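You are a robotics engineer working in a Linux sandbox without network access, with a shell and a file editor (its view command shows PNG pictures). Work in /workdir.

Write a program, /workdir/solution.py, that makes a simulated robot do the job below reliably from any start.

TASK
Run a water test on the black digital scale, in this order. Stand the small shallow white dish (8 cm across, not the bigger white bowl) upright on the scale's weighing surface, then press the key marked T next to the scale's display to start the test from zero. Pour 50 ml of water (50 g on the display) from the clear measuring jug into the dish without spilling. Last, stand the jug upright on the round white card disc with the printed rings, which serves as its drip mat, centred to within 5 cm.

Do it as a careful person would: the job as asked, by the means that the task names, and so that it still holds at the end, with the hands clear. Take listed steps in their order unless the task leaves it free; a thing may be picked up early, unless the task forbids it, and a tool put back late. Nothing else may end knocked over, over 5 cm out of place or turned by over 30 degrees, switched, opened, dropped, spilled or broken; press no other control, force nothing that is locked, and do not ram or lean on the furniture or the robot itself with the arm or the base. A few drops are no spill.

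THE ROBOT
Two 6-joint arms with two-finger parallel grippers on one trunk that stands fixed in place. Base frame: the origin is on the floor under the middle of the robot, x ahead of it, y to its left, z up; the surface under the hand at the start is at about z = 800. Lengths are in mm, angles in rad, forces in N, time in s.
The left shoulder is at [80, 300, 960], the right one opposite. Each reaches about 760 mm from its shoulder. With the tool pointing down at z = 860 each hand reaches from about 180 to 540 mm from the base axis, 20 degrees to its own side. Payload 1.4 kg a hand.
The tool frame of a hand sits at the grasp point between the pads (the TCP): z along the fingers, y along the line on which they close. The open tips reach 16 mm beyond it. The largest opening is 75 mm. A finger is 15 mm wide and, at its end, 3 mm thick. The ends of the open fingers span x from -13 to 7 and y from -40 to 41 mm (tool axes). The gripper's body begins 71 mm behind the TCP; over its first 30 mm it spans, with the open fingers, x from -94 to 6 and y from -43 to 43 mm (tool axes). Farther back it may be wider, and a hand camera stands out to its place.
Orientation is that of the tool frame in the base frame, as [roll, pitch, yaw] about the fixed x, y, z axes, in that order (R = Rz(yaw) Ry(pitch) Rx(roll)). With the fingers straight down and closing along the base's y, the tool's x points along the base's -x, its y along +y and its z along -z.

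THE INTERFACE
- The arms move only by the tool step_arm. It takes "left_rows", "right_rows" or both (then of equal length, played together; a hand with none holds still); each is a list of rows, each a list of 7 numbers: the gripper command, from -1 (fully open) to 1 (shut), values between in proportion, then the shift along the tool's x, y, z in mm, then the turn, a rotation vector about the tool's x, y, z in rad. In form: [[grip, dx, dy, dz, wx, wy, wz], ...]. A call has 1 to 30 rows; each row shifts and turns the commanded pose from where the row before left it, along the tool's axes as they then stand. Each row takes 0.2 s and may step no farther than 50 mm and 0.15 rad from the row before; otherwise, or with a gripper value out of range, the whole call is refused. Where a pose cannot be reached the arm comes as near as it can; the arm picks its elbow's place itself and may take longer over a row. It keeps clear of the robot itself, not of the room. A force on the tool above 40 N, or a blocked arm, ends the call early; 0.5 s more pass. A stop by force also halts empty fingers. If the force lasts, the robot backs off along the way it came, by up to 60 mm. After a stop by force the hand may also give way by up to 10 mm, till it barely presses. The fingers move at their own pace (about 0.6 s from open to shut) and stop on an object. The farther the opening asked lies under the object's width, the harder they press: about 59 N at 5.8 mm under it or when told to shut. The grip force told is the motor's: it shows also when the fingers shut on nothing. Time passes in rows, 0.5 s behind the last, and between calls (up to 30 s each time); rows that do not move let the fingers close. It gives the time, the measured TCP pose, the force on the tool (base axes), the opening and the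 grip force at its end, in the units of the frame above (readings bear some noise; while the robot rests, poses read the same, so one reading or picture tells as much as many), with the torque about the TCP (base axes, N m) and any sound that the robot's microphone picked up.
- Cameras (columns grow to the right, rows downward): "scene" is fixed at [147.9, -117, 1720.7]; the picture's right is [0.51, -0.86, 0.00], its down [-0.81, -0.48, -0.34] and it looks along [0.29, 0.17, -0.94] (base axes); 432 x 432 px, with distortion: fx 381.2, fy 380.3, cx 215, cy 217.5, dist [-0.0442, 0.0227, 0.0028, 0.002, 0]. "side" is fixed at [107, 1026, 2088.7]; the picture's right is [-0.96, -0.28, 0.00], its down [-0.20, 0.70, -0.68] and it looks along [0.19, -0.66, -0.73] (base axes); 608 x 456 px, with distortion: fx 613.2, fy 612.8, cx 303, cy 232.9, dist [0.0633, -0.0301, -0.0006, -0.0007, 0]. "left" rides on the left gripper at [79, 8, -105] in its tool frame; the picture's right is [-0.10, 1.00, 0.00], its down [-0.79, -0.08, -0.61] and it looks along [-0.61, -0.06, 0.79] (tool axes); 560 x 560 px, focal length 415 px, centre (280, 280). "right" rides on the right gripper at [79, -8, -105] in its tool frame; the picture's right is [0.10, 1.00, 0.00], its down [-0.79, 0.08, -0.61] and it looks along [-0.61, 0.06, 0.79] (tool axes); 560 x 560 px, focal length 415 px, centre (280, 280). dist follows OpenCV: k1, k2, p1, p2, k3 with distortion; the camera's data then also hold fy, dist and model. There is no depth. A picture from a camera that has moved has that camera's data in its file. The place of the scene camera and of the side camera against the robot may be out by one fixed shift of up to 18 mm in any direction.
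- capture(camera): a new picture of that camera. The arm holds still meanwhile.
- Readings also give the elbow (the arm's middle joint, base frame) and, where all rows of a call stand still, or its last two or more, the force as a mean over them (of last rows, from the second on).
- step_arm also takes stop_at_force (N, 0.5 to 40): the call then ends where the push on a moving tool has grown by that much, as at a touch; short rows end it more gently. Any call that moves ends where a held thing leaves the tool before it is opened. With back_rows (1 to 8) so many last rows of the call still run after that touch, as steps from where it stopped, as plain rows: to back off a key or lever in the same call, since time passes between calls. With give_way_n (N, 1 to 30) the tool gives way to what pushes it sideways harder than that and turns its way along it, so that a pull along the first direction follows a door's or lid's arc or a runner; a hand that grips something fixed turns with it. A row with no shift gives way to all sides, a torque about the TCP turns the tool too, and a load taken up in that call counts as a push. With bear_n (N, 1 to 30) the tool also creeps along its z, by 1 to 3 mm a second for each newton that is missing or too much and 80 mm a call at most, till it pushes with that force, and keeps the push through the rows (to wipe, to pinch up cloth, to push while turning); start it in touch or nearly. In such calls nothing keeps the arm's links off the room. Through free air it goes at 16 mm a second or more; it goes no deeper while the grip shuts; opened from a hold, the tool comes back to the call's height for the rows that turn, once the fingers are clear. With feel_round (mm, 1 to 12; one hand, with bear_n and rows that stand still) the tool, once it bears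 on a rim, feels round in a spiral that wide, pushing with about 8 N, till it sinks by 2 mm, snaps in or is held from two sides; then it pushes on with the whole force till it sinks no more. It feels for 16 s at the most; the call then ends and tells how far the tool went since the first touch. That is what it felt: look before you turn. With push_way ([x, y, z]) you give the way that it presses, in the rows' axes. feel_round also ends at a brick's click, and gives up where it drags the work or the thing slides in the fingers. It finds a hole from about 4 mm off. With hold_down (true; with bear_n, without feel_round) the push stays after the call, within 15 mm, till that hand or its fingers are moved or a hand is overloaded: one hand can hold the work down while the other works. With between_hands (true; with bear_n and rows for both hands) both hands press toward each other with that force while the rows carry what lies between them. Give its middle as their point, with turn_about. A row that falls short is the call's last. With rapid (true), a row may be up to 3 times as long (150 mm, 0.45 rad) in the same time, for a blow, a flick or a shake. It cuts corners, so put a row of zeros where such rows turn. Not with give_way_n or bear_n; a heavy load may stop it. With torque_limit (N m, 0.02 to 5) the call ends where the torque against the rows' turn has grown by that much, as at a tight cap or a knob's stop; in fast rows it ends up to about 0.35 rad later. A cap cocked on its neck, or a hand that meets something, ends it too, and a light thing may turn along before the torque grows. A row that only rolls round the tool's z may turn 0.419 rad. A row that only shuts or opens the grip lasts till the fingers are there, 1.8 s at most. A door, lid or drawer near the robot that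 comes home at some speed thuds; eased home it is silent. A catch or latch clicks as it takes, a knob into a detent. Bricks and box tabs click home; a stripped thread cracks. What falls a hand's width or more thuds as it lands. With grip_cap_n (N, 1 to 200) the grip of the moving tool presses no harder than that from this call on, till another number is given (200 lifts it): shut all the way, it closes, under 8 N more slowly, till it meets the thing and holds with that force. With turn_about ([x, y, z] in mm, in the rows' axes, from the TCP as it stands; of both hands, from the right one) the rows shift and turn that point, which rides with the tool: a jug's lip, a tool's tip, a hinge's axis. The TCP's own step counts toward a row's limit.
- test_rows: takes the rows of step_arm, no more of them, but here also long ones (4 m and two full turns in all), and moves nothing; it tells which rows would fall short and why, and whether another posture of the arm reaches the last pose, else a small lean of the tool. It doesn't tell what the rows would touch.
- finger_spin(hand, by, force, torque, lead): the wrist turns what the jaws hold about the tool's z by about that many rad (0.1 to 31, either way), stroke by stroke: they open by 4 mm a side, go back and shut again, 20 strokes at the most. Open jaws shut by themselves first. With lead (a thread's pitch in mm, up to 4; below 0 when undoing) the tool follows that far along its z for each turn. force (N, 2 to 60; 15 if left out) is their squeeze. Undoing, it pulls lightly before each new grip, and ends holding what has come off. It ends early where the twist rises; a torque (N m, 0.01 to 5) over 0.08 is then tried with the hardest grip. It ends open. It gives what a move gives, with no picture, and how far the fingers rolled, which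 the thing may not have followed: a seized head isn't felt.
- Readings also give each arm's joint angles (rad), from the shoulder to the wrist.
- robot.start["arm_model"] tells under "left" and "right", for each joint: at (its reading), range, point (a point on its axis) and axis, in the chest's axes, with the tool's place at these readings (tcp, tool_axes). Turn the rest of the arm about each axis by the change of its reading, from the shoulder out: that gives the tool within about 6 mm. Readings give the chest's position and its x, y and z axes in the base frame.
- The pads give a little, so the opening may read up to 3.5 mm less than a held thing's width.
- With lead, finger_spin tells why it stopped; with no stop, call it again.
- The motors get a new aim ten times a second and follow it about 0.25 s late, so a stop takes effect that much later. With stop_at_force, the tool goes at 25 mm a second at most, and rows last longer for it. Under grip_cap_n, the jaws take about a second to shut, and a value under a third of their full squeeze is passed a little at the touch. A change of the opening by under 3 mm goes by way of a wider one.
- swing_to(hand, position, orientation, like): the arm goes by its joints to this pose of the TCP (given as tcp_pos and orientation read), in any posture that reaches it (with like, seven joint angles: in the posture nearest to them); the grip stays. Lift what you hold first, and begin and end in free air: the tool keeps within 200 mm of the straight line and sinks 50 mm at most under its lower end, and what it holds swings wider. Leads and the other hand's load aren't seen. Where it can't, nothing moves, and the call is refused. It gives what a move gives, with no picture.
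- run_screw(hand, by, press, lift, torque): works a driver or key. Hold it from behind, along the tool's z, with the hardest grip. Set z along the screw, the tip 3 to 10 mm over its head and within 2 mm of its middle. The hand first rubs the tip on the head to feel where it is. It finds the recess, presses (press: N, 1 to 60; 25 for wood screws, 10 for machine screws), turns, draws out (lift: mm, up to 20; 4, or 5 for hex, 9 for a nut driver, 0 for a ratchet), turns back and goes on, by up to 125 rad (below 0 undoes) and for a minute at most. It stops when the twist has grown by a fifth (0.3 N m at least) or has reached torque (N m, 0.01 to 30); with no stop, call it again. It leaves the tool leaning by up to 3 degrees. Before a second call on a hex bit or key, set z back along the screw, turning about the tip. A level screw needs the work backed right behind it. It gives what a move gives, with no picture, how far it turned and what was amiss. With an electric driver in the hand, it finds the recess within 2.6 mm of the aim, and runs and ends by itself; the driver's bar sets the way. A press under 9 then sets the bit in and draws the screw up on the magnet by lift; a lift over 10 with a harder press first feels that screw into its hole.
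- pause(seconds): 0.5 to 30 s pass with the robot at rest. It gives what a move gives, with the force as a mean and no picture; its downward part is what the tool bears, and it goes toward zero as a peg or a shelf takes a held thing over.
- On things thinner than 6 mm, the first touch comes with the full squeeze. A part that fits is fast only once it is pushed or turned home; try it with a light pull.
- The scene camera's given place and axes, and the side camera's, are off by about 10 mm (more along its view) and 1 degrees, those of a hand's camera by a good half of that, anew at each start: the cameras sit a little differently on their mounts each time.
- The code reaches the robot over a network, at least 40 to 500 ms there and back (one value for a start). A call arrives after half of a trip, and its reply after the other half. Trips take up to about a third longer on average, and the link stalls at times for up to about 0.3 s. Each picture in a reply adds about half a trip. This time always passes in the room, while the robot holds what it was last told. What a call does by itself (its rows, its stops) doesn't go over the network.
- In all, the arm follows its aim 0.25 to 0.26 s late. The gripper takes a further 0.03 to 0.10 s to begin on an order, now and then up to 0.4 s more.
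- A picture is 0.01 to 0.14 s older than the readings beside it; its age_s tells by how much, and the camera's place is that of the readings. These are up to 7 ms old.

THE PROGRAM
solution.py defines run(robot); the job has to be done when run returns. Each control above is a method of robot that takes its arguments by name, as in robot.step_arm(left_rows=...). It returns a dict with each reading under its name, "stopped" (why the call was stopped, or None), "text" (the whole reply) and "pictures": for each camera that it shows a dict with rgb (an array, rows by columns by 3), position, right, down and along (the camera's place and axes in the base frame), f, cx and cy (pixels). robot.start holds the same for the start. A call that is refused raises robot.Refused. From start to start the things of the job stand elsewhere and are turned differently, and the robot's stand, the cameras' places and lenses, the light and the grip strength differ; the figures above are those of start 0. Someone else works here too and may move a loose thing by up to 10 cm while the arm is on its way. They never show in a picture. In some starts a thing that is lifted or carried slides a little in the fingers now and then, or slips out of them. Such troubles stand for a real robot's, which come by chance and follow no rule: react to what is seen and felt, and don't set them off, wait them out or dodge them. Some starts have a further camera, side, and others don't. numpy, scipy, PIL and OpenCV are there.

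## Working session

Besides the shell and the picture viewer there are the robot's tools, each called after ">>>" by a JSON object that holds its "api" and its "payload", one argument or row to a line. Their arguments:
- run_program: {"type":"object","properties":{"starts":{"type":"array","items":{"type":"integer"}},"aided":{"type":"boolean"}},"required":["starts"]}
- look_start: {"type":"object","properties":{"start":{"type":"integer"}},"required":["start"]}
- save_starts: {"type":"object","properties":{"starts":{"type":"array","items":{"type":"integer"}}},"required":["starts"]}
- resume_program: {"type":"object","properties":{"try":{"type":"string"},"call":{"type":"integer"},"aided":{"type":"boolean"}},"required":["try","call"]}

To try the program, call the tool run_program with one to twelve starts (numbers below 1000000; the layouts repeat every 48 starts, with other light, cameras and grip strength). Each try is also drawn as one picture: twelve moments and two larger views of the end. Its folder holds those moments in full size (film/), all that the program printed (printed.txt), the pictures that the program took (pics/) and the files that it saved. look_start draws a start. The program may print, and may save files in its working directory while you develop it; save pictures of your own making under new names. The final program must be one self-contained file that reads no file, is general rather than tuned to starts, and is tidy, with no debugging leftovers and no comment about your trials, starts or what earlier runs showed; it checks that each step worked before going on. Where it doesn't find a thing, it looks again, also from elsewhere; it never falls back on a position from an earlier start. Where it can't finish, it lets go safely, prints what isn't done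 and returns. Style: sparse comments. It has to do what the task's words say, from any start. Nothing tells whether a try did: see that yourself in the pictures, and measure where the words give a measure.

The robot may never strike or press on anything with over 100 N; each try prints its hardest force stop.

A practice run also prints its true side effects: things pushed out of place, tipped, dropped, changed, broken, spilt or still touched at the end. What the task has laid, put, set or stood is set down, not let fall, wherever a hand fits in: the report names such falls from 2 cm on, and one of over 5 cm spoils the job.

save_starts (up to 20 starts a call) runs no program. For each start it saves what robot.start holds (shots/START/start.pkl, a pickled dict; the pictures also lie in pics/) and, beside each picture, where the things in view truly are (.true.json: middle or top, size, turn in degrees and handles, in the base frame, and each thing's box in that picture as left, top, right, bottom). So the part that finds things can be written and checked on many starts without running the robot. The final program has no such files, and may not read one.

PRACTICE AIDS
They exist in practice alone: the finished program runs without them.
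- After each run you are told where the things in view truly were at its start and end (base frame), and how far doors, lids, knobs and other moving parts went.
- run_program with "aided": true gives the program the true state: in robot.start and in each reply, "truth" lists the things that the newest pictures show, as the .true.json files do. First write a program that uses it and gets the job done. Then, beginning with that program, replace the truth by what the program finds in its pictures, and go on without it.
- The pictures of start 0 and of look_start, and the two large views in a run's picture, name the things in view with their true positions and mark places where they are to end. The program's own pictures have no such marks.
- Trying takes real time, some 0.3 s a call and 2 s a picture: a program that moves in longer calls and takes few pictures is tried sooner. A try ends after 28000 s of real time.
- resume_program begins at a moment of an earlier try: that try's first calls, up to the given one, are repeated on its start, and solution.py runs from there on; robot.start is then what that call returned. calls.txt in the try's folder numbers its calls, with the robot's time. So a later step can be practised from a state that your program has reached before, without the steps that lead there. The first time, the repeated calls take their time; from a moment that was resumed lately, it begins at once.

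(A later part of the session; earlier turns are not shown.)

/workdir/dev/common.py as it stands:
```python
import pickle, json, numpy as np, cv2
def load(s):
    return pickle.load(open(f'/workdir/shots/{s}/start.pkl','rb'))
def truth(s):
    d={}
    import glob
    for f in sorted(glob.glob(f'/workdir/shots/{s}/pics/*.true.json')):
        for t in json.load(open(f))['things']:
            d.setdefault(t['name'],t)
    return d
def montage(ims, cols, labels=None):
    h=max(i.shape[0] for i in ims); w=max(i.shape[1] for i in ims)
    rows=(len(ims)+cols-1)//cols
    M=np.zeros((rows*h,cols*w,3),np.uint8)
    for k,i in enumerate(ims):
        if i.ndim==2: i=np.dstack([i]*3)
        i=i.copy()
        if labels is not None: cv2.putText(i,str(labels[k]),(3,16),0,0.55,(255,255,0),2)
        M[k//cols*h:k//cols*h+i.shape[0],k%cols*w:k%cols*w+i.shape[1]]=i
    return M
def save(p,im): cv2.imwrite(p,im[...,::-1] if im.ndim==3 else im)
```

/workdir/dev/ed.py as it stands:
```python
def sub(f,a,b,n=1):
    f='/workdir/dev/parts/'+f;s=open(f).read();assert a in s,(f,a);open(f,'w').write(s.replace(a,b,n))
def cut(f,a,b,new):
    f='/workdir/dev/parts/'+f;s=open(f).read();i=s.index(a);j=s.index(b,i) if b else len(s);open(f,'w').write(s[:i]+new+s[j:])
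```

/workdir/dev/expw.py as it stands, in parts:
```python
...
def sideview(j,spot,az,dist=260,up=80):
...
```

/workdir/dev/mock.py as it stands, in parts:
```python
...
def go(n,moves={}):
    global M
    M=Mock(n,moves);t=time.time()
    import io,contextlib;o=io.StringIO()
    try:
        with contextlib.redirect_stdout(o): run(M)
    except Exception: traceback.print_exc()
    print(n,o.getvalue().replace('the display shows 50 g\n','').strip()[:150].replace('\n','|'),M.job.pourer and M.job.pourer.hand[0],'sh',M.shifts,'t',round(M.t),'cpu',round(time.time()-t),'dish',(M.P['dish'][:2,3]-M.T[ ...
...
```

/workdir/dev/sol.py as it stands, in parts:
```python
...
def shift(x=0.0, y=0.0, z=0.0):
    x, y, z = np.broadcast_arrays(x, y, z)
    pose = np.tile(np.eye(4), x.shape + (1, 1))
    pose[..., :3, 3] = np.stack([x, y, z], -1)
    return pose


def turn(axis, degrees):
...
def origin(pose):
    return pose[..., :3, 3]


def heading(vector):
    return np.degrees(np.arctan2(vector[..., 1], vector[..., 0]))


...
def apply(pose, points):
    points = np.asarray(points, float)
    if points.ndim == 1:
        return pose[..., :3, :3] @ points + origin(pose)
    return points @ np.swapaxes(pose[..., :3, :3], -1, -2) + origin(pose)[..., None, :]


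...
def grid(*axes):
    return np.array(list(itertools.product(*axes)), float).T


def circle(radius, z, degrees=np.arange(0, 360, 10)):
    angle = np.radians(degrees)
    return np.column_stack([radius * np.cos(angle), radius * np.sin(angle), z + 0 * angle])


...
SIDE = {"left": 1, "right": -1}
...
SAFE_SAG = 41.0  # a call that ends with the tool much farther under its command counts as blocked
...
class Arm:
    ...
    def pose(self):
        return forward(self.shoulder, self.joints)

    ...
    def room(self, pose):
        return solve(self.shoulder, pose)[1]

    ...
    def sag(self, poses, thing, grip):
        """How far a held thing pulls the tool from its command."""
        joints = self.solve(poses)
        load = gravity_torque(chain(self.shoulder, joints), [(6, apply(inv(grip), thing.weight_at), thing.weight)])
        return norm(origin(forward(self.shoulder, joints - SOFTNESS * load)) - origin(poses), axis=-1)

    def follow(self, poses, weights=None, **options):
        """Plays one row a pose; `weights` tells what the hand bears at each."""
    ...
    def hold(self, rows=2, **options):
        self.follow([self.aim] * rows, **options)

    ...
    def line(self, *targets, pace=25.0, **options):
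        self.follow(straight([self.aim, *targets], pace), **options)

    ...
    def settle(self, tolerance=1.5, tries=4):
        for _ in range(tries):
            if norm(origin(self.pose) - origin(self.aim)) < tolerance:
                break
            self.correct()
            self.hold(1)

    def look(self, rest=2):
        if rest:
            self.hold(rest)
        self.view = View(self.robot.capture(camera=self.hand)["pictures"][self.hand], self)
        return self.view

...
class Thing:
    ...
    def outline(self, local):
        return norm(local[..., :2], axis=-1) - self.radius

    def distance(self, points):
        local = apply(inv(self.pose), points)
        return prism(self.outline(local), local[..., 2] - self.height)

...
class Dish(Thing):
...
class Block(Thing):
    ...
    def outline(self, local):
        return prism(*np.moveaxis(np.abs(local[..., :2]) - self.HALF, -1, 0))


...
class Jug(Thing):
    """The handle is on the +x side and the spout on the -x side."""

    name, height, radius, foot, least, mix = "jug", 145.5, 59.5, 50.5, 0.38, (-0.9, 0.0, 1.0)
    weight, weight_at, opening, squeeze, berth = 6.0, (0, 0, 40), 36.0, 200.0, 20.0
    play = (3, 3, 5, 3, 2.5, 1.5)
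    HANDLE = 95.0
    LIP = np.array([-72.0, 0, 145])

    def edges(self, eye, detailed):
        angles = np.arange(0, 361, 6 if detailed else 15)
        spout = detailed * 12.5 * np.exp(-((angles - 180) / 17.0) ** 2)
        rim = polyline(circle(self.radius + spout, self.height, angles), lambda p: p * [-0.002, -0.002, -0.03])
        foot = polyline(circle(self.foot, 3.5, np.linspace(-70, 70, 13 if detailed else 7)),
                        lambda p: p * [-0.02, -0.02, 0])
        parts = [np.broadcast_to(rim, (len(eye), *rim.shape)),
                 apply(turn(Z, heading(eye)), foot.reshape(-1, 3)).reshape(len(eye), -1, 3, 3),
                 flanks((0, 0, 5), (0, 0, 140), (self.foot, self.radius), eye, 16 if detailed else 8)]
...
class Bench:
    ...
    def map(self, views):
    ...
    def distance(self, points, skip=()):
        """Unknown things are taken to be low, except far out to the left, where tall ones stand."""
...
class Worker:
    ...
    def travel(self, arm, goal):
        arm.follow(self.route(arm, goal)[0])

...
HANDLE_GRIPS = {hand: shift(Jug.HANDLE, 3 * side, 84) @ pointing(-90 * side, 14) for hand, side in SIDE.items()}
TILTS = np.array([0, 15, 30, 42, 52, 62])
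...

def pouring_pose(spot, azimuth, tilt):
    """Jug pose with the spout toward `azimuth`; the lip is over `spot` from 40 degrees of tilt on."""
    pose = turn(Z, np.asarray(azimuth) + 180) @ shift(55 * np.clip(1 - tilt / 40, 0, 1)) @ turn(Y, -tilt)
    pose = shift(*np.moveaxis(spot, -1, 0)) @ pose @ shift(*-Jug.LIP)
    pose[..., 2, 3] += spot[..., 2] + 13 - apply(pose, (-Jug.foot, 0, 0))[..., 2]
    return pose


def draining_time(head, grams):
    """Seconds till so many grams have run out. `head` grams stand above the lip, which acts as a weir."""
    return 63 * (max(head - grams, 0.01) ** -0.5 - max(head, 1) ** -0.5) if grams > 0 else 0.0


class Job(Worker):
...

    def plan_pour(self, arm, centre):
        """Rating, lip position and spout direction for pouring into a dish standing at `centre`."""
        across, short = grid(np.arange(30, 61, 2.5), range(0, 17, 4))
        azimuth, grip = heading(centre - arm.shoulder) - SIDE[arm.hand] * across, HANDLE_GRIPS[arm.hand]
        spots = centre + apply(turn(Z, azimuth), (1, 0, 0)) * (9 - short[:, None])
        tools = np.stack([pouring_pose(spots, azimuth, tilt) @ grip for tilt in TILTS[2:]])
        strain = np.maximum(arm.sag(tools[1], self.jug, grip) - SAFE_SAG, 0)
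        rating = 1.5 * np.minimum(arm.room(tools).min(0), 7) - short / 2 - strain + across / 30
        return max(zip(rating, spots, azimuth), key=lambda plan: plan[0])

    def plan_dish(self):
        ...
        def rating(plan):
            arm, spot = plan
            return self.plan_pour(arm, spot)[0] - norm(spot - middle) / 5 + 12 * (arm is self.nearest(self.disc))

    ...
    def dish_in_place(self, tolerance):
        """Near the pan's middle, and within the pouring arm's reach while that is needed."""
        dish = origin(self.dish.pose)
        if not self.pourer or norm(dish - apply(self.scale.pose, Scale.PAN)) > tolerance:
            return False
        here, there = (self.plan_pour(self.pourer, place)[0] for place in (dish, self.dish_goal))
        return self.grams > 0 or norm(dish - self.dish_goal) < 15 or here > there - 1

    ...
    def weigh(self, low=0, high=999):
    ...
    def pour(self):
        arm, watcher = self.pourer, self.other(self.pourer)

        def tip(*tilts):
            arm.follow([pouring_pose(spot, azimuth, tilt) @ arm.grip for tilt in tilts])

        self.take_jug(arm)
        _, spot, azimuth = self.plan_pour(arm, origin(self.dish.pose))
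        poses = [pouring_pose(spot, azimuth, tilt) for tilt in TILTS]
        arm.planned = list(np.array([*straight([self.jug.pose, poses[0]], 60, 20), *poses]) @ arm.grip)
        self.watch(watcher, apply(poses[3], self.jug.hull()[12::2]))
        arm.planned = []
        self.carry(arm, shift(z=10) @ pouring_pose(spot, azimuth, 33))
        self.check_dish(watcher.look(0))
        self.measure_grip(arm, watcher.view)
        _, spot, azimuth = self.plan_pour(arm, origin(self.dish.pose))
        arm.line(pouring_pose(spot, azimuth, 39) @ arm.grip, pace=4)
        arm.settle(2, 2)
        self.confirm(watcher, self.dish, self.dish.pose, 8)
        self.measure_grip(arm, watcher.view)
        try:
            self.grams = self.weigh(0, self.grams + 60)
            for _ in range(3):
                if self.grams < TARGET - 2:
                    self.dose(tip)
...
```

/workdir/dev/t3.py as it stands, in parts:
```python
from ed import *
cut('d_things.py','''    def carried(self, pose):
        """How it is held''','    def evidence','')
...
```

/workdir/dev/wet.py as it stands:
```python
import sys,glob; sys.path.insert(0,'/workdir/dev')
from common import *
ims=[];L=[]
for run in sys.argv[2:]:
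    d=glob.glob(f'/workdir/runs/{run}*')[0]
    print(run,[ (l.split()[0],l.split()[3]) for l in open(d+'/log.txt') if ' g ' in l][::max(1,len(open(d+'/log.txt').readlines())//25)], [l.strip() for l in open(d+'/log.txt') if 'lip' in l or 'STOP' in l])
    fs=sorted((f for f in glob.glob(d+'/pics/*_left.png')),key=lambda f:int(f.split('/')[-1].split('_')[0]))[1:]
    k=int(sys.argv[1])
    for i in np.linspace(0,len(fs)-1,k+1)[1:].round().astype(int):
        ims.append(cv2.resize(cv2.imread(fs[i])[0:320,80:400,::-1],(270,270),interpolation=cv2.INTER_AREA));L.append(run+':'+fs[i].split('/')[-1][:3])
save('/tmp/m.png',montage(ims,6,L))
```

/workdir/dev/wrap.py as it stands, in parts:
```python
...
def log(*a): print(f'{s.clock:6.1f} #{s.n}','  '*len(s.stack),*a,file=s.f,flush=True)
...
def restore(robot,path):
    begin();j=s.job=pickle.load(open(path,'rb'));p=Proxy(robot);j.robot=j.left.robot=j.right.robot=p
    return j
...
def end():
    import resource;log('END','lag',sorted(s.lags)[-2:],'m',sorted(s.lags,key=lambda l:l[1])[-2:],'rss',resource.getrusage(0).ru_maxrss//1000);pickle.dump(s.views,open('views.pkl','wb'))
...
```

```bash
cd /workdir && grep -E ' g |lip' runs/061_start902/log.txt | cut -c1-90 | sed -n '8,60p'; cat solution.py | head -3; grep -E ' g |lip' runs/063_start509/log.txt | cut -c1-70 | head -20
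```

```text
 273.4 #172      g 0 aim 44.00 at 44.38 err [-0.4 -1.  -0.9] tilt 44/45 yaw -2
 274.3 #174      g 0 aim 45.00 at 45.19 err [-0.3 -1.1 -1.5] tilt 45/46 yaw -1
 275.2 #176      g 0 aim 46.00 at 46.52 err [-0.  -1.2 -1.6] tilt 47/47 yaw -1
 276.0 #178      g 0 aim 47.00 at 47.60 err [ 0.  -0.6 -0.6] tilt 48/48 yaw -2
 276.9 #180      g 0 aim 48.00 at 48.71 err [-1.1 -0.3 -1.4] tilt 49/49 yaw -2
 277.8 #182      g 0 aim 49.00 at 49.84 err [-0.6 -0.5 -1. ] tilt 50/50 yaw -2
 278.7 #184      g 0 aim 50.00 at 50.55 err [-0.6 -0.1 -0.9] tilt 51/51 yaw -2
 279.6 #186      g 0 aim 51.00 at 51.67 err [-0.1  0.1 -1.7] tilt 52/52 yaw -2
 280.4 #188      g 0 aim 52.00 at 52.53 err [-0.8  0.2 -0. ] tilt 53/53 yaw -1
 281.3 #190      g 2 aim 53.00 at 53.48 err [-0.6 -0.2 -1.9] tilt 53/54 yaw -2
 281.3 #191      g 2 aim 53.00 at 53.48 err [-0.6 -0.2 -1.9] tilt 53/54 yaw -2
 281.3 #192      g 2 aim 53.00 at 53.48 err [-0.6 -0.2 -1.9] tilt 53/54 yaw -2
 281.3 #193      g 4 aim 53.00 at 53.48 err [-0.6 -0.2 -1.9] tilt 53/54 yaw -2
 281.3 #194      g 5 aim 53.00 at 53.48 err [-0.6 -0.2 -1.9] tilt 53/54 yaw -2
 281.3 #195      g 5 aim 53.00 at 53.48 err [-0.6 -0.2 -1.9] tilt 53/54 yaw -2
 281.3 #196      g 5 aim 53.00 at 53.48 err [-0.6 -0.2 -1.9] tilt 53/54 yaw -2
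 281.3 #197      g 6 aim 53.00 at 53.48 err [-0.6 -0.2 -1.9] tilt 53/54 yaw -2
 283.1 #199      g 11 aim 53.59 at 53.98 err [-0.7 -0.2 -0.9] tilt 54/54 yaw -2
 283.1 #200      g 11 aim 53.59 at 53.98 err [-0.7 -0.2 -0.9] tilt 54/54 yaw -2
 283.1 #201      g 12 aim 53.59 at 53.98 err [-0.7 -0.2 -0.9] tilt 54/54 yaw -2
 283.1 #202      g 13 aim 53.59 at 53.98 err [-0.7 -0.2 -0.9] tilt 54/54 yaw -2
 283.1 #203      g 13 aim 53.59 at 53.98 err [-0.7 -0.2 -0.9] tilt 54/54 yaw -2
 283.1 #204      g 14 aim 53.59 at 53.98 err [-0.7 -0.2 -0.9] tilt 54/54 yaw -2
 283.1 #205      g 15 aim 53.59 at 53.98 err [-0.7 -0.2 -0.9] tilt 54/54 yaw -2
 283.1 #206      g 15 aim 53.59 at 53.98 err [-0.7 -0.2 -0.9] tilt 54/54 yaw -2
 284.9 #208      g 19 aim 54.16 at 54.64 err [-0.5  0.5 -1.2] tilt 55/55 yaw -2
 284.9 #209      g 20 aim 54.16 at 54.64 err [-0.5  0.5 -1.2] tilt 55/55 yaw -2
 284.9 #210      g 21 aim 54.16 at 54.64 err [-0.5  0.5 -1.2] tilt 55/55 yaw -2
 284.9 #211      g 23 aim 54.16 at 54.64 err [-0.5  0.5 -1.2] tilt 55/55 yaw -2
 284.9 #212      g 24 aim 54.16 at 54.64 err [-0.5  0.5 -1.2] tilt 55/55 yaw -2
 284.9 #213      g 24 aim 54.16 at 54.64 err [-0.5  0.5 -1.2] tilt 55/55 yaw -2
 284.9 #214      g 25 aim 54.16 at 54.64 err [-0.5  0.5 -1.2] tilt 55/55 yaw -2
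 284.9 #215      g 26 aim 54.16 at 54.64 err [-0.5  0.5 -1.2] tilt 55/55 yaw -2
 284.9 #216      g 27 aim 54.16 at 54.64 err [-0.5  0.5 -1.2] tilt 55/55 yaw -2
 284.9 #217      g 28 aim 54.16 at 54.64 err [-0.5  0.5 -1.2] tilt 55/55 yaw -2
 284.9 #218      g 28 aim 54.16 at 54.64 err [-0.5  0.5 -1.2] tilt 55/55 yaw -2
 284.9 #219      g 29 aim 54.16 at 54.64 err [-0.5  0.5 -1.2] tilt 55/55 yaw -2
 284.9 #220      g 30 aim 54.16 at 54.64 err [-0.5  0.5 -1.2] tilt 55/55 yaw -2
 284.9 #221      g 30 aim 54.16 at 54.64 err [-0.5  0.5 -1.2] tilt 55/55 yaw -2
 284.9 #222      g 31 aim 54.16 at 54.64 err [-0.5  0.5 -1.2] tilt 55/55 yaw -2
 284.9 #223      g 31 aim 54.16 at 54.64 err [-0.5  0.5 -1.2] tilt 55/55 yaw -2
 284.9 #224      g 32 aim 54.16 at 54.64 err [-0.5  0.5 -0.2] tilt 55/55 yaw -2
 284.9 #225      g 33 aim 54.16 at 54.64 err [-0.5  0.5 -0.2] tilt 55/55 yaw -2
 284.9 #226      g 33 aim 54.16 at 54.64 err [-0.5  0.5 -0.2] tilt 55/55 yaw -2
 284.9 #227      g 34 aim 54.16 at 54.64 err [-0.5  0.5 -0.2] tilt 55/55 yaw -2
 284.9 #228      g 34 aim 54.16 at 54.64 err [-0.5  0.5 -0.2] tilt 55/55 yaw -2
 284.9 #229      g 35 aim 54.16 at 54.64 err [-0.5  0.5 -0.2] tilt 55/55 yaw -2
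 284.9 #230      g 35 aim 54.16 at 54.64 err [-0.5  0.5 -0.2] tilt 55/55 yaw -2
 284.9 #231      g 36 aim 54.16 at 54.64 err [-0.5 -0.5 -0.2] tilt 55/55 yaw -2
 284.9 #232      g 36 aim 54.16 at 54.64 err [-0.5 -0.5 -0.2] tilt 55/55 yaw -2
 284.9 #233      g 36 aim 54.16 at 54.64 err [-0.5 -0.5 -0.2] tilt 55/55 yaw -2
 284.9 #234      g 37 aim 54.16 at 54.64 err [-0.5 -0.5 -0.2] tilt 55/55 yaw -2
 284.9 #235      g 37 aim 54.16 at 54.64 err [-0.5 -0.5 -0.2] tilt 55/55 yaw -2
"""Water test: stand the dish on the scale, tare, pour 50 g from the jug, stand the jug on its mat.

Lengths are in mm and poses are 4 x 4 matrices. The left arm handles the dish and the key. One arm
 321.5 #2  g 0 aim 49.00 at 49.63 err [-1.6  2.1 -1.7] tilt 50/50 yaw 
 321.5 #2  lip [651.2  49.7 908.2] dish [647.7  43.1 818. ] 68.5880917
 331.0 #5  g 26 aim 53.25 at 53.53 err [-1.9  1.9 -2. ] tilt 54/54 yaw
 337.4 #7  g 40 aim 54.00 at 53.99 err [-1.8  2.4 -2.1] tilt 54/55 yaw
 343.8 #9  g 52 aim 54.75 at 54.64 err [-1.3  1.8 -2.4] tilt 55/55 yaw
 350.3 #11  g 66 aim 55.50 at 55.42 err [-1.4  1.6 -2.9] tilt 55/56 ya
 356.7 #13  g 74 aim 56.25 at 55.68 err [-2.   1.5 -2.8] tilt 56/56 ya
 363.1 #15  g 86 aim 57.00 at 56.63 err [-0.7  2.1 -2.8] tilt 57/57 ya
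 366.8 #18  g 88 aim 51.00 at 51.35 err [-1.5  1.9 -2.7] tilt 51/52 ya
 369.4 #20  g 88 aim 31.00 at 30.57 err [-2.2 -0.3 -1.8] tilt 31/31 ya
```

```bash
cd /workdir && cat >> dev/expw.py <<'E'
def play(snap,calls,dz=0,beyond=9):
    def run(robot):
        j=W.restore(robot,snap);arm=j.pourer;j.poor_eyes=[]
        _,spot,az=j.plan_pour(arm,origin(j.dish.pose))
        spot=origin(j.dish.pose)+apply(turn(Z,az),(beyond,0,dz))
        def tip(*t): arm.follow([pouring_pose(spot,az,x)@arm.grip for x in t])
        arm.line(pouring_pose(spot+[0,0,-dz],az,42)@arm.grip,pouring_pose(spot,az,47)@arm.grip,pace=4);arm.settle(1,3);j.weigh()
        W.log('lip',apply(arm.pose@inv(arm.grip),Jug.LIP),'dish',origin(j.dish.pose),az)
        for c in calls:
            tip(*c)
            try: j.weigh()
            except Failure: pass
        arm.hold(5);j.weigh()
        tip(*range(46,30,-3));j.weigh()
        W.end()
    return run
E
cat > solution.py <<'E'
import sys; sys.path.insert(0,'/workdir/dev')
import expw,numpy as np
t=52.6+np.arange(450)*.008
run=expw.play('/workdir/runs/061_start902/snap163.pkl',[np.linspace(47,52.6,12),*t.reshape(-1,30),[53,50]])
E
```

```text
(no output)
```

>>> {"api": "resume_program", "payload": {
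  "try": "061_start902",
  "call": 163,
  "aided": true
}}

```text
start 902: the program ran to its end; ended at 381 s after 43 calls; force stops 0; side effects: spilled 5 ml or g; jug is still touched; something was spilt; picture: runs/067_start902/film.png
truly, at the start (base frame, mm): dip dish middle [527.0, 301.0, 815.0], turned 173.0 degrees; kitchen scale pan top [658.0, 90.0, 818.0], turned -90.0 degrees; kitchen scale tare button middle [554.0, 35.0, 819.0], slid to -0.0 (shut 0.0, open 2.0); measuring jug middle [521.0, -178.0, 872.0], turned 56.0 degrees; braiding disc middle [723.0, -172.0, 801.0], turned 89.0 degrees; spray bottle middle [405.0, 575.0, 935.0], turned -180.0 degrees; spray bottle trigger middle [442.0, 575.0, 1025.0], turned to -0.0 degrees (shut 0.0, open 20.0); sponge middle [515.0, 575.0, 816.0]; steel bench block middle [645.0, -520.0, 810.0], turned -85.0 degrees; silver bangle middle [645.0, 480.0, 804.0], turned -90.0 degrees; gift box lid middle [645.0, 305.0, 824.0], turned -86.0 degrees
truly, at the end (base frame, mm): dip dish middle [646.0, 87.0, 833.0], turned 131.0 degrees; kitchen scale pan top [658.0, 90.0, 818.0], turned -90.0 degrees; kitchen scale tare button middle [554.0, 35.0, 819.0], slid to -0.0 (shut 0.0, open 2.0); measuring jug middle [608.0, -24.0, 928.0], turned -107.0 degrees; braiding disc middle [723.0, -172.0, 801.0], turned 89.0 degrees; kitchen scale middle [640.0, 90.0, 809.0], turned -90.0 degrees; crimp bead packet middle [795.0, -96.0, 802.0], turned -90.0 degrees; crimp tube packet middle [803.0, -18.0, 804.0], turned -90.0 degrees; drop earring middle [820.0, -70.0, 806.0], turned -90.0 degrees; eye pin bag middle [818.0, -158.0, 801.0], turned -90.0 degrees; toggle bar middle [831.0, -101.0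, 802.0], turned -90.0 degrees; dark bracelet last link middle [845.0, -117.0, 802.0], turned to -0.0 degrees (shut 0.0, open 100.0); crystal bead earring middle [848.0, -51.0, 802.0], turned -90.0 degrees; eye pin bag zip middle [838.0, -160.0, 801.0], turned to -0.0 degrees (shut 0.0, open 80.0); gift box lid middle [645.0, 305.0, 824.0], turned -86.0 degrees; cord hank middle [857.0, -149.0, 807.0], turned -90.0 degrees
truly, parts that move: kitchen scale tare button slides from 0 (shut) to 2 (open) mm: -0 at the start, -0 to -0 on the way, -0 at the end; spray bottle trigger turns from 0 (shut) to 20 (open) degrees: -0 at the start, -0 to -0 on the way, -0 at the end; dark bracelet last link turns from 0 (shut) to 100 (open) degrees: -0 at the start, -0 to -0 on the way, -0 at the end; eye pin bag zip turns from 0 (shut) to 80 (open) degrees: -0 at the start, -0 to -0 on the way, -0 at the end
```

```bash
cd /workdir && cp dev/sol.py solution.py; python3 dev/wet.py 18 067; grep -E ' g |lip' runs/067_start902/log.txt | cut -c1-70
```

```text
067 [('272.5', '0'), ('275.6', '0'), ('282.3', '16'), ('289.1', '25'), ('295.8', '29'), ('302.5', '36'), ('309.2', '44'), ('315.9', '49'), ('322.8', '53'), ('329.5', '60'), ('336.2', '63'), ('342.9', '65'), ('349.6', '72'), ('356.3', '80'), ('363.0', '84'), ('369.8', '91'), ('376.5', '91'), ('377.6', '91'), ('379.2', '91'), ('381.1', '91')] ['272.5 #5  lip [646.5  94.2 911.5] dish [644.8  85.9 818. ] 71.0409533580752']
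 272.5 #5  g 0 aim 47.00 at 47.30 err [-0.9 -0.8 -0.9] tilt 47/48 yaw 
 272.5 #5  lip [646.5  94.2 911.5] dish [644.8  85.9 818. ] 71.0409533
 275.6 #7  g 0 aim 52.60 at 53.11 err [-0.7  0.5 -0.7] tilt 53/54 yaw 
 282.3 #9  g 16 aim 52.83 at 53.32 err [-0.7  0.5 -0.7] tilt 53/54 yaw
 289.1 #11  g 25 aim 53.07 at 53.29 err [ 0.5 -0.9 -1.6] tilt 53/54 ya
 295.8 #13  g 29 aim 53.31 at 53.49 err [ 0.2  0.4 -0.8] tilt 53/54 ya
 302.5 #15  g 36 aim 53.55 at 54.25 err [-0.1 -0.8 -0.7] tilt 54/54 ya
 309.2 #17  g 44 aim 53.79 at 54.25 err [-0.3 -0.5 -0.9] tilt 54/54 ya
 315.9 #19  g 49 aim 54.03 at 54.49 err [-0.1  0.2 -0.5] tilt 54/55 ya
 322.8 #21  g 53 aim 54.27 at 54.90 err [-0.2 -0.7 -0.8] tilt 55/55 ya
 329.5 #23  g 60 aim 54.51 at 54.79 err [ 0.4 -0.3 -0.9] tilt 55/55 ya
 336.2 #25  g 63 aim 54.75 at 55.21 err [ 0.3 -0.6 -0.7] tilt 55/55 ya
 342.9 #27  g 65 aim 54.99 at 55.21 err [ 0.4 -0.7 -0.8] tilt 55/55 ya
 349.6 #29  g 72 aim 55.23 at 55.65 err [ 0.1 -0.8 -1.4] tilt 56/56 ya
 356.3 #31  g 80 aim 55.47 at 55.93 err [ 0.4 -0.9 -0.8] tilt 56/56 ya
 363.0 #33  g 84 aim 55.71 at 56.33 err [ 0.5 -0.8 -1.5] tilt 56/57 ya
 369.8 #35  g 91 aim 55.95 at 56.33 err [ 0.6 -0.8 -1.1] tilt 56/56 ya
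 376.5 #37  g 91 aim 56.19 at 56.48 err [ 0.7 -0.6 -1.5] tilt 56/57 ya
 377.6 #39  g 91 aim 50.00 at 50.51 err [ 0.4 -0.6 -1.7] tilt 51/51 ya
 379.2 #41  g 91 aim 50.00 at 50.62 err [-0.4 -0.2 -1.9] tilt 51/51 ya
 381.1 #43  g 91 aim 31.00 at 30.22 err [-1.2 -3.3 -2.2] tilt 30/30 ya
```

View /tmp/m.png

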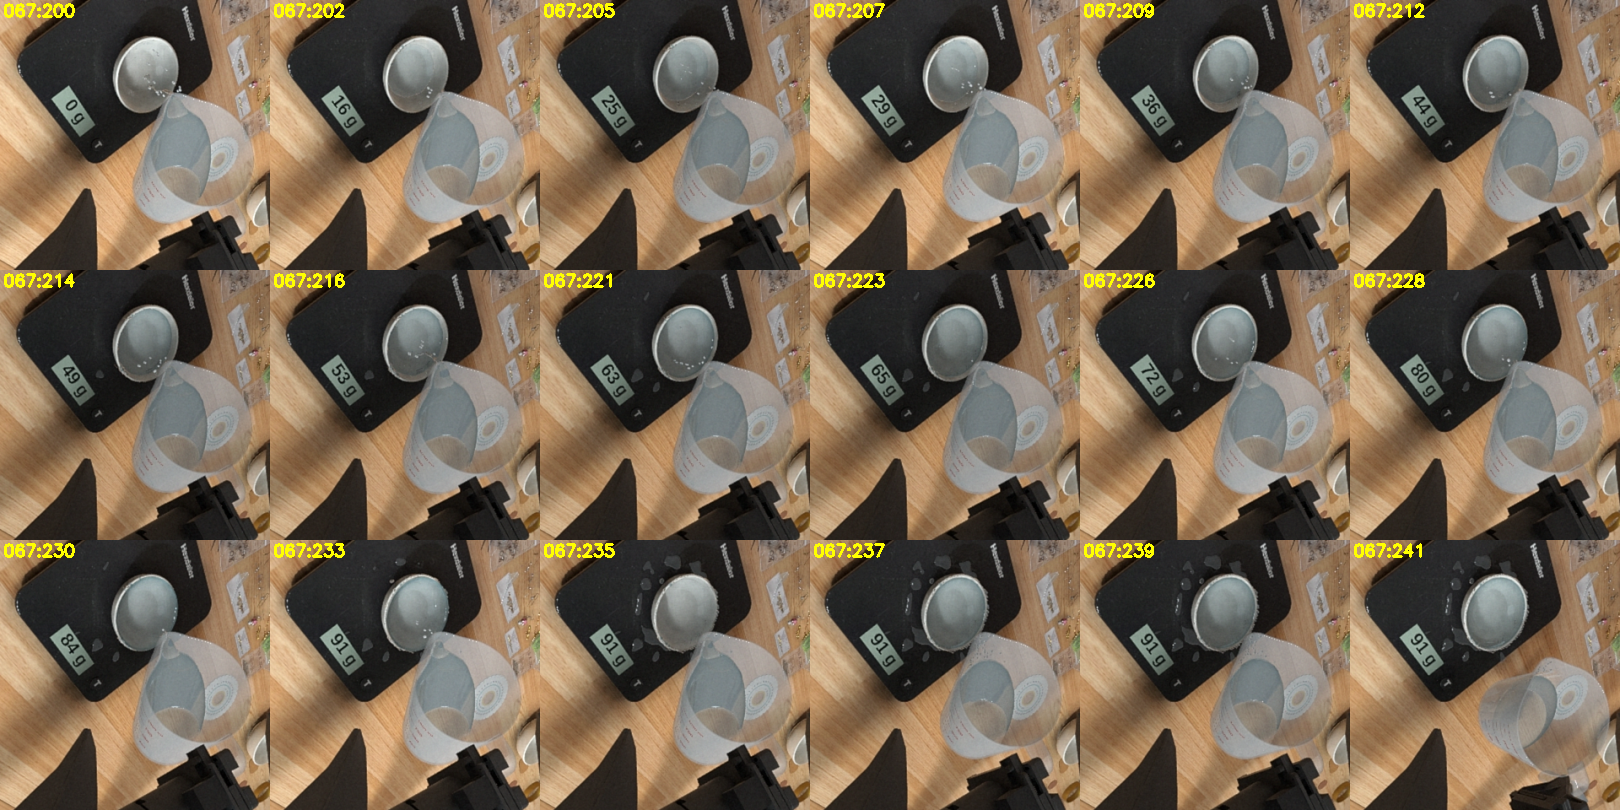

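```bash
cd /workdir && cat dev/stream.py; cat >> dev/expw.py <<'E'
def film2(snap,plan,dz=0,beyond=9):
    def run(robot):
        j=W.restore(robot,snap);arm=j.pourer;j.poor_eyes=[]
        _,spot,az=j.plan_pour(arm,origin(j.dish.pose))
        spot=origin(j.dish.pose)+apply(turn(Z,az),(beyond,0,dz))
        def tip(*t): arm.follow([pouring_pose(spot,az,x)@arm.grip for x in t])
        p,d=sideview(j,origin(j.dish.pose),az);W.log('side',d);j.travel(j.watcher,p)
        arm.line(pouring_pose(spot+[0,0,-dz],az,42)@arm.grip,pouring_pose(spot,az,49)@arm.grip,pace=4);arm.settle(1,3)
        W.log('lip',apply(arm.pose@inv(arm.grip),Jug.LIP),'dish',origin(j.dish.pose),az)
        for tilts,per,dt in plan:
            tip(*tilts)
            for _ in range(per): j.watcher.look(0);time.sleep(dt)
        arm.hold(5);j.watcher.look(0)
        W.end()
    return run
E
cat > solution.py <<'E'
import sys; sys.path.insert(0,'/workdir/dev')
import expw,numpy as np
run=expw.film2('/workdir/runs/061_start902/snap163.pkl',[([50,51,52,53,54,54.5],36,.12),([51,48],3,.1)],dz=-14,beyond=18)
E
```

```text
import sys,glob; sys.path.insert(0,'/workdir/dev')
from common import *
d=glob.glob(f'/workdir/runs/{sys.argv[1]}*')[0]
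fs=sorted((f for f in glob.glob(d+'/pics/*_left.png')),key=lambda f:int(f.split('/')[-1].split('_')[0]))[1:]
I=np.array([cv2.imread(f)[0:290,190:420,::-1][::-1,::-1] for f in fs]).astype(np.float32)
ims=[];PER=int(sys.argv[4]);ST=int(sys.argv[5])
a,b=int(sys.argv[2]),int(sys.argv[3])
for k in range(a,min(b,len(I)),ST):
    g=k//PER*PER
    bg=np.median(I[g:g+PER] if len(I[g:g+PER])>4 else I[-14:],0)
    D=np.abs(cv2.GaussianBlur(I[k]-bg,(0,0),.7)).max(-1)
    im=I[k]*.55; im[...,0]+=np.clip((D-7)*12,0,255); im[...,1]+=np.clip((D-7)*12,0,255)
    ims.append(cv2.resize(np.uint8(im.clip(0,255)),None,fx=.9,fy=.9))
save('/tmp/m.png',montage(ims,9,list(range(a,b,ST))))
```

>>> {"api": "resume_program", "payload": {
  "try": "061_start902",
  "call": 163,
  "aided": true
}}

```text
start 902: the program ran to its end; ended at 289 s after 46 calls; force stops 0; side effects: jug tipped; jug is still touched; picture: runs/068_start902/film.png
truly, at the start (base frame, mm): dip dish middle [527.0, 301.0, 815.0], turned 173.0 degrees; kitchen scale pan top [658.0, 90.0, 818.0], turned -90.0 degrees; kitchen scale tare button middle [554.0, 35.0, 819.0], slid to -0.0 (shut 0.0, open 2.0); measuring jug middle [521.0, -178.0, 872.0], turned 56.0 degrees; braiding disc middle [723.0, -172.0, 801.0], turned 89.0 degrees; spray bottle middle [405.0, 575.0, 935.0], turned -180.0 degrees; spray bottle trigger middle [442.0, 575.0, 1025.0], turned to -0.0 degrees (shut 0.0, open 20.0); sponge middle [515.0, 575.0, 816.0]; steel bench block middle [645.0, -520.0, 810.0], turned -85.0 degrees; silver bangle middle [645.0, 480.0, 804.0], turned -90.0 degrees; gift box lid middle [645.0, 305.0, 824.0], turned -86.0 degrees
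truly, at the end (base frame, mm): dip dish middle [646.0, 87.0, 833.0], turned 131.0 degrees; kitchen scale tare button middle [554.0, 35.0, 819.0], slid to -0.0 (shut 0.0, open 2.0); measuring jug middle [616.0, -2.0, 907.0], turned -107.0 degrees; braiding disc middle [723.0, -172.0, 801.0], turned 89.0 degrees; kitchen scale middle [640.0, 90.0, 809.0], turned -90.0 degrees; gift box lid middle [645.0, 305.0, 824.0], turned -86.0 degrees; gift box middle [645.0, 305.0, 815.0], turned -86.0 degrees; crimp bead packet middle [795.0, -96.0, 802.0], turned -90.0 degrees; crimp tube packet middle [803.0, -18.0, 804.0], turned -90.0 degrees; drop earring middle [820.0, -70.0, 806.0], turned -90.0 degrees; toggle bar middle [831.0, -101.0, 802.0], turned -90.0 degrees; eye pin bag middle [818.0, -158.0, 801.0], turned -90.0 degrees; head pin bag middle [831.0, 55.0, 803.0], turned -90.0 degrees; crystal bead earring middle [848.0, -51.0, 802.0], turned -90.0 degrees; tweezers middle [812.0, 107.0, 803.0], turned -90.0 degrees; dark bracelet last link middle [845.0, -117.0, 802.0], turned to -0.0 degrees (shut 0.0, open 100.0)
truly, parts that move: kitchen scale tare button slides from 0 (shut) to 2 (open) mm: -0 at the start, -0 to -0 on the way, -0 at the end; spray bottle trigger turns from 0 (shut) to 20 (open) degrees: -0 at the start, -0 to -0 on the way, -0 at the end; dark bracelet last link turns from 0 (shut) to 100 (open) degrees: -0 at the start, -0 to -0 on the way, -0 at the end; eye pin bag zip turns from 0 (shut) to 80 (open) degrees: -0 at the start, -0 to -0 on the way, -0 at the end; tweezer leg turns from 0 (shut) to 8 (open) degrees: -0 at the start, -0 to -0 on the way, -0 at the end
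```

```bash
cd /workdir && cp dev/sol.py solution.py; grep lip runs/068*/log.txt; tail -45 runs/068_start902/calls.txt | cut -c1-50 | awk 'NR%6==0'; cat > dev/stream2.py <<'E'
import sys,glob; sys.path.insert(0,'/workdir/dev')
from common import *
d=glob.glob(f'/workdir/runs/{sys.argv[1]}*')[0]
fs=sorted((f for f in glob.glob(d+'/pics/*_left.png')),key=lambda f:int(f.split('/')[-1].split('_')[0]))[1:]
a,b,st=map(int,sys.argv[2:5])
ims=[cv2.resize(cv2.imread(f)[0:250,190:420,::-1][::-1,::-1],None,fx=1.15,fy=1.15,interpolation=cv2.INTER_CUBIC) for f in fs[a:b:st]]
save('/tmp/m.png',montage(ims,7,list(range(a,b,st))))
E
python3 dev/stream2.py 068 0 42 2
```

```text
 275.9 #3  lip [649.6 102.4 894.2] dish [644.8  85.9 818. ] 71.0409533580752
170 278.2 s capture
176 279.4 s capture
182 280.7 s capture
188 282.0 s capture
194 283.3 s capture
200 284.6 s capture
206 286.6 s capture
```

View /tmp/m.png

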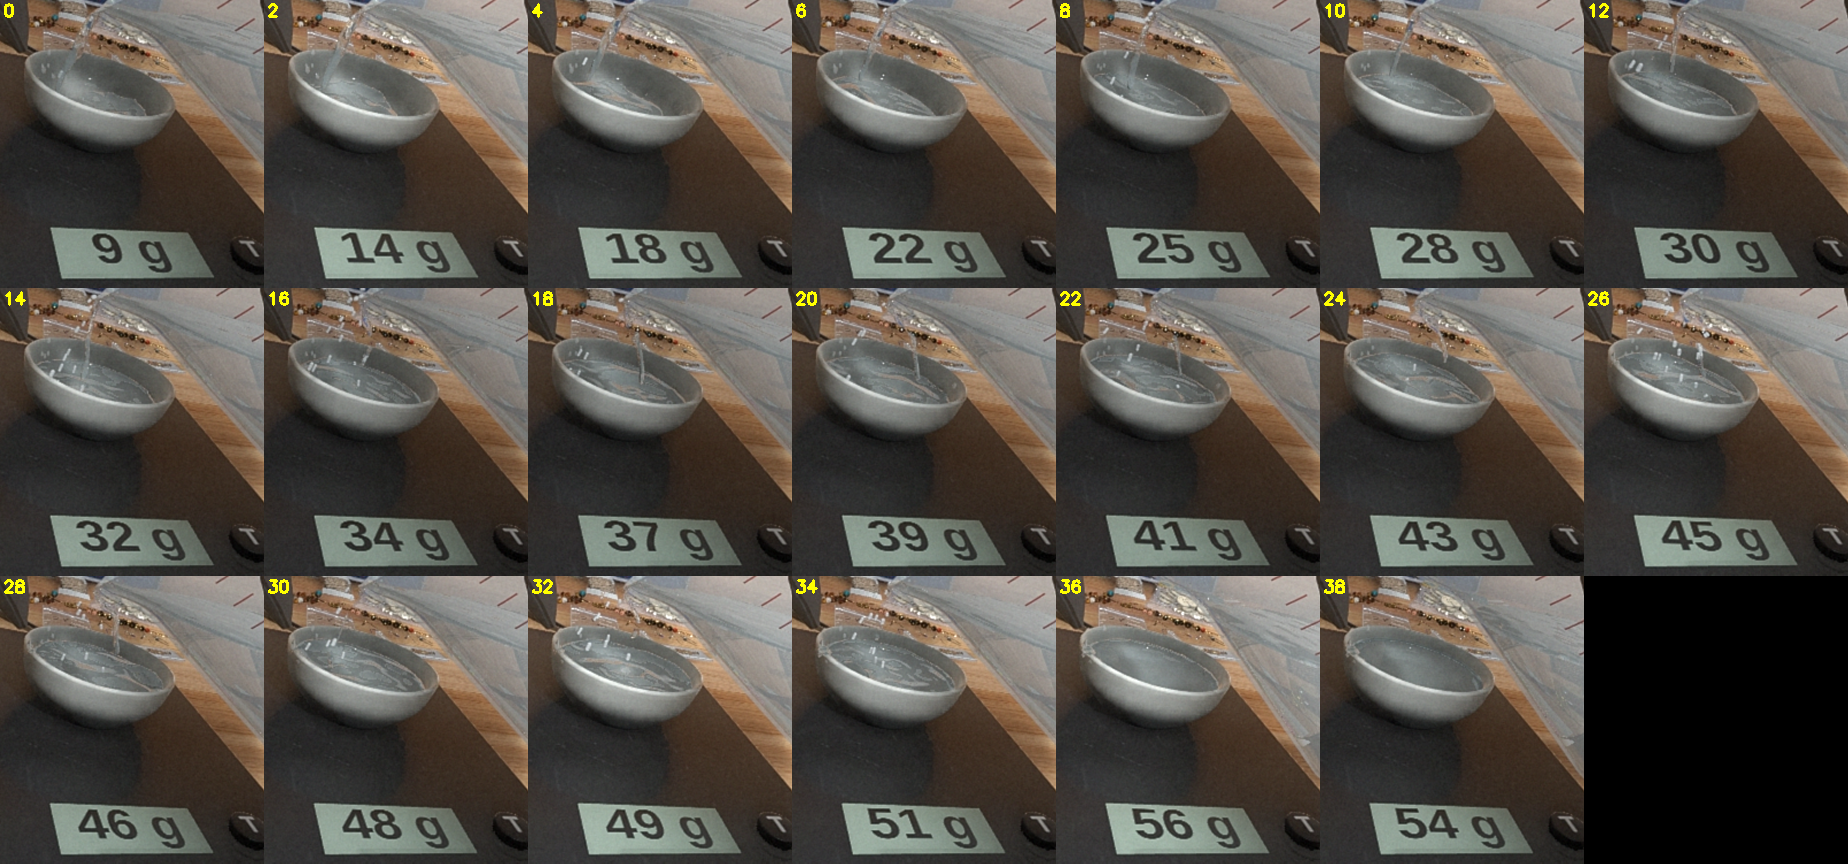

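```bash
cd /workdir/dev && cat ed.py && cp -r parts parts_062 && (for i in 0 1 2 3 4 5 6 7 8 9 10 11; do :; done) && python3 - <<'E'
from ed import *
cut('g_job.py','def pouring_pose(spot','def draining_time','')
sub('g_job.py','''    def plan_pour(self, arm, centre):
        """Rating, lip position and spout direction for pouring into a dish standing at `centre`."""
        across, short = grid(np.arange(30, 61, 2.5), range(0, 17, 4))
        azimuth, grip = heading(centre - arm.shoulder) - SIDE[arm.hand] * across, HANDLE_GRIPS[arm.hand]
        spots = centre + apply(turn(Z, azimuth), (1, 0, 0)) * (9 - short[:, None])
        tools = np.stack([pouring_pose(spots, azimuth, tilt) @ grip for tilt in TILTS[2:]])
        strain = np.maximum(arm.sag(tools[1], self.jug, grip) - SAFE_SAG, 0)
        rating = 1.5 * np.minimum(arm.room(tools).min(0), 7) - short / 2 - strain + across / 30
        return max(zip(rating, spots, azimuth), key=lambda plan: plan[0])
''','''    def pouring_pose(self, centre, azimuth, beyond, tilt):
        """The jug as low as is safe. From 40 degrees of tilt on, its lip is `beyond` the dish's centre."""
        back = 55 * max(1 - tilt / 40, 0) - beyond
        pose = shift(*centre) @ turn(Z, azimuth + 180) @ shift(back) @ turn(Y, -tilt) @ shift(*-Jug.LIP)
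        belly = apply(pose, Jug.BELLY)
        off_scale = np.maximum(self.scale.outline(apply(inv(self.scale.pose), belly)), 0)
        off_dish = np.maximum(self.dish.outline(belly - centre), 0)
        floor = centre[Z] + np.maximum(np.maximum(13 - off_scale, Dish.height + 16 - off_dish), -1)
        return shift(z=np.max(floor - belly[..., Z], -1)) @ pose

    def plan_pour(self, arm, centre):
        """The best way to pour into a dish at `centre`, and its rating. A thin stream bends back under the lip."""
        across, short = grid(np.arange(30, 61, 2.5), range(0, 25, 4))
        azimuth, grip = heading(centre - arm.shoulder) - SIDE[arm.hand] * across, HANDLE_GRIPS[arm.hand]
        tools = np.stack([self.pouring_pose(centre, azimuth, 16 - short, tilt) @ grip for tilt in TILTS[2:]])
        strain = np.maximum(arm.sag(tools[1], self.jug, grip) - SAFE_SAG, 0)
        rating = 1.5 * np.minimum(arm.room(tools).min(0), 7) - short / 2 - strain + across / 30
        choice = np.argmax(rating)
        return (centre, azimuth[choice], 16 - short[choice]), rating[choice]
''')
sub('g_job.py','self.plan_pour(arm, spot)[0]','self.plan_pour(arm, spot)[1]')
sub('g_job.py','self.plan_pour(self.pourer, place)[0]','self.plan_pour(self.pourer, place)[1]')
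sub('g_job.py','arm.follow([pouring_pose(spot, azimuth, tilt) @ arm.grip for tilt in tilts])','arm.follow([self.pouring_pose(*way, tilt) @ arm.grip for tilt in tilts])')
sub('g_job.py','_, spot, azimuth = self.plan_pour(arm, origin(self.dish.pose))','way = self.plan_pour(arm, origin(self.dish.pose))[0]',2)
sub('g_job.py','[pouring_pose(spot, azimuth, tilt) for tilt in TILTS]','[self.pouring_pose(*way, tilt) for tilt in TILTS]')
sub('g_job.py','pouring_pose(spot, azimuth, 33)','self.pouring_pose(*way, 33)')
sub('g_job.py','pouring_pose(spot, azimuth, 39)','self.pouring_pose(*way, 39)')
sub('d_things.py','''    LIP = np.array([-72.0, 0, 145])
''','''    LIP = np.array([-72.0, 0, 145])
    BELLY = np.linspace(circle(foot, 0, range(140, 221, 10)), circle(radius, height, range(140, 221, 10)), 25).reshape(-1, 3)
''')
E
sh build.sh; grep -n "pouring_pose" sol.py | cut -c1-140; cat > /tmp/p.py <<'E'
import sys;sys.path.insert(0,'/workdir/dev')
import mock,sol,numpy as np
from sol import *
_d=Job.dose
def dose(j,tip):
    a=j.pourer;way,r=j.plan_pour(a,origin(j.dish.pose));out=[]
    for t in (36,39,45,50,53,56,60,66):
        P=j.pouring_pose(*way,t);b=apply(P,Jug.BELLY)
        out.append(f'{t}:{apply(P,Jug.LIP)[2]-848:.0f}/{j.dish.distance(b).min():.0f}/{j.scale.distance(b).min():.0f}/{a.room(P@a.grip):.0f}')
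    print('  az',round(way[1]),'beyond',way[2],*out,file=sys.stderr);_d(j,tip)
Job.dose=dose
for n in map(int,sys.argv[1:]): mock.go(n)
E
python3 /tmp/p.py 0 1 2 3 4 5 2>&1 | cut -c1-260
```

```text
def sub(f,a,b,n=1):
    f='/workdir/dev/parts/'+f;s=open(f).read();assert a in s,(f,a);open(f,'w').write(s.replace(a,b,n))
def cut(f,a,b,new):
    f='/workdir/dev/parts/'+f;s=open(f).read();i=s.index(a);j=s.index(b,i) if b else len(s);open(f,'w').write(s[:i]+new+s[j:])
1237:    def pouring_pose(self, centre, azimuth, beyond, tilt):
1251:        tools = np.stack([self.pouring_pose(centre, azimuth, 16 - short, tilt) @ grip for tilt in TILTS[2:]])
1436:            arm.follow([self.pouring_pose(*way, tilt) @ arm.grip for tilt in tilts])
1440:        poses = [self.pouring_pose(*way, tilt) for tilt in TILTS]
1444:        self.carry(arm, shift(z=10) @ self.pouring_pose(*way, 33))
1448:        arm.line(self.pouring_pose(*way, 39) @ arm.grip, pace=4)
  az 65 beyond 16.0 36:88/28/13/21 39:82/26/13/19 45:66/24/10/17 50:50/19/10/16 53:42/16/10/15 56:35/13/12/14 60:30/13/16/10 66:23/14/23/4
  az 68 beyond 16.0 36:74/19/13/21 39:68/17/13/19 45:56/16/17/17 50:46/15/20/16 53:39/14/20/15 56:35/13/23/14 60:30/13/26/10 66:23/14/31/3
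  az 70 beyond 16.0 36:87/27/12/20 39:80/25/12/19 45:61/20/10/17 50:46/15/10/15 53:39/14/11/15 56:35/13/14/14 60:30/13/19/12 66:23/14/25/11
  az 72 beyond 16.0 36:86/27/12/26 39:79/24/11/25 45:60/19/9/23 50:46/15/10/21 53:39/14/12/20 56:35/13/15/19 60:30/13/19/17 66:23/14/26/15
  az 65 beyond 16.0 36:88/28/13/21 39:82/26/13/19 45:66/24/10/17 50:50/19/10/16 53:42/16/10/15 56:35/13/12/14 60:30/13/16/10 66:23/14/23/4
  az 74 beyond 16.0 36:78/22/10/21 39:72/19/10/19 45:56/16/12/17 50:46/15/15/16 53:39/14/16/15 56:35/13/19/14 60:30/13/22/9 66:23/14/29/3
0 done r sh 0 t 309 cpu 6 dish [-0.  0.] off 4 room:3rel aim:4 table:4gra trunk:24gra arms:171tra clutter:67car things:4car lag:-44car heldclut:38car v:-14car z:-41car jug:12car
1 done r sh 1 t 357 cpu 7 dish [-18. -18.] off 4 room:1rel aim:1rel table:4gra trunk:46tra arms:178pou clutter:94 things:5car lag:-44car heldclut:138car v:-16car z:-27car jug:15pou
2 done r sh 2 t 401 cpu 8 dish [0. 0.] off 4 room:4pre aim:4pre table:4gra trunk:53gra arms:178tra clutter:6pre things:6car lag:-43car heldclut:26car v:-20car z:-41car jug:11dos
3 done r sh 1 t 351 cpu 7 dish [0. 0.] off 4 room:-2rel aim:-2rel table:4gra trunk:28rel arms:192tra clutter:74car things:6car lag:-44car heldclut:29car v:-15car z:-41car jug:10dos
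4 done r sh 2 t 402 cpu 7 dish [-0.  0.] off 4 room:3rel aim:4 table:4gra trunk:60pre arms:171tra clutter:43car things:4car lag:-44car heldclut:19car v:-20car z:-41car jug:12car
5 done r sh 0 t 308 cpu 6 dish [-12.  -6.] off 4 room:5 aim:5 table:4gra trunk:41tra arms:180pou clutter:66car things:6car lag:-44car heldclut:18car v:-19car z:-33car jug:11pou
```

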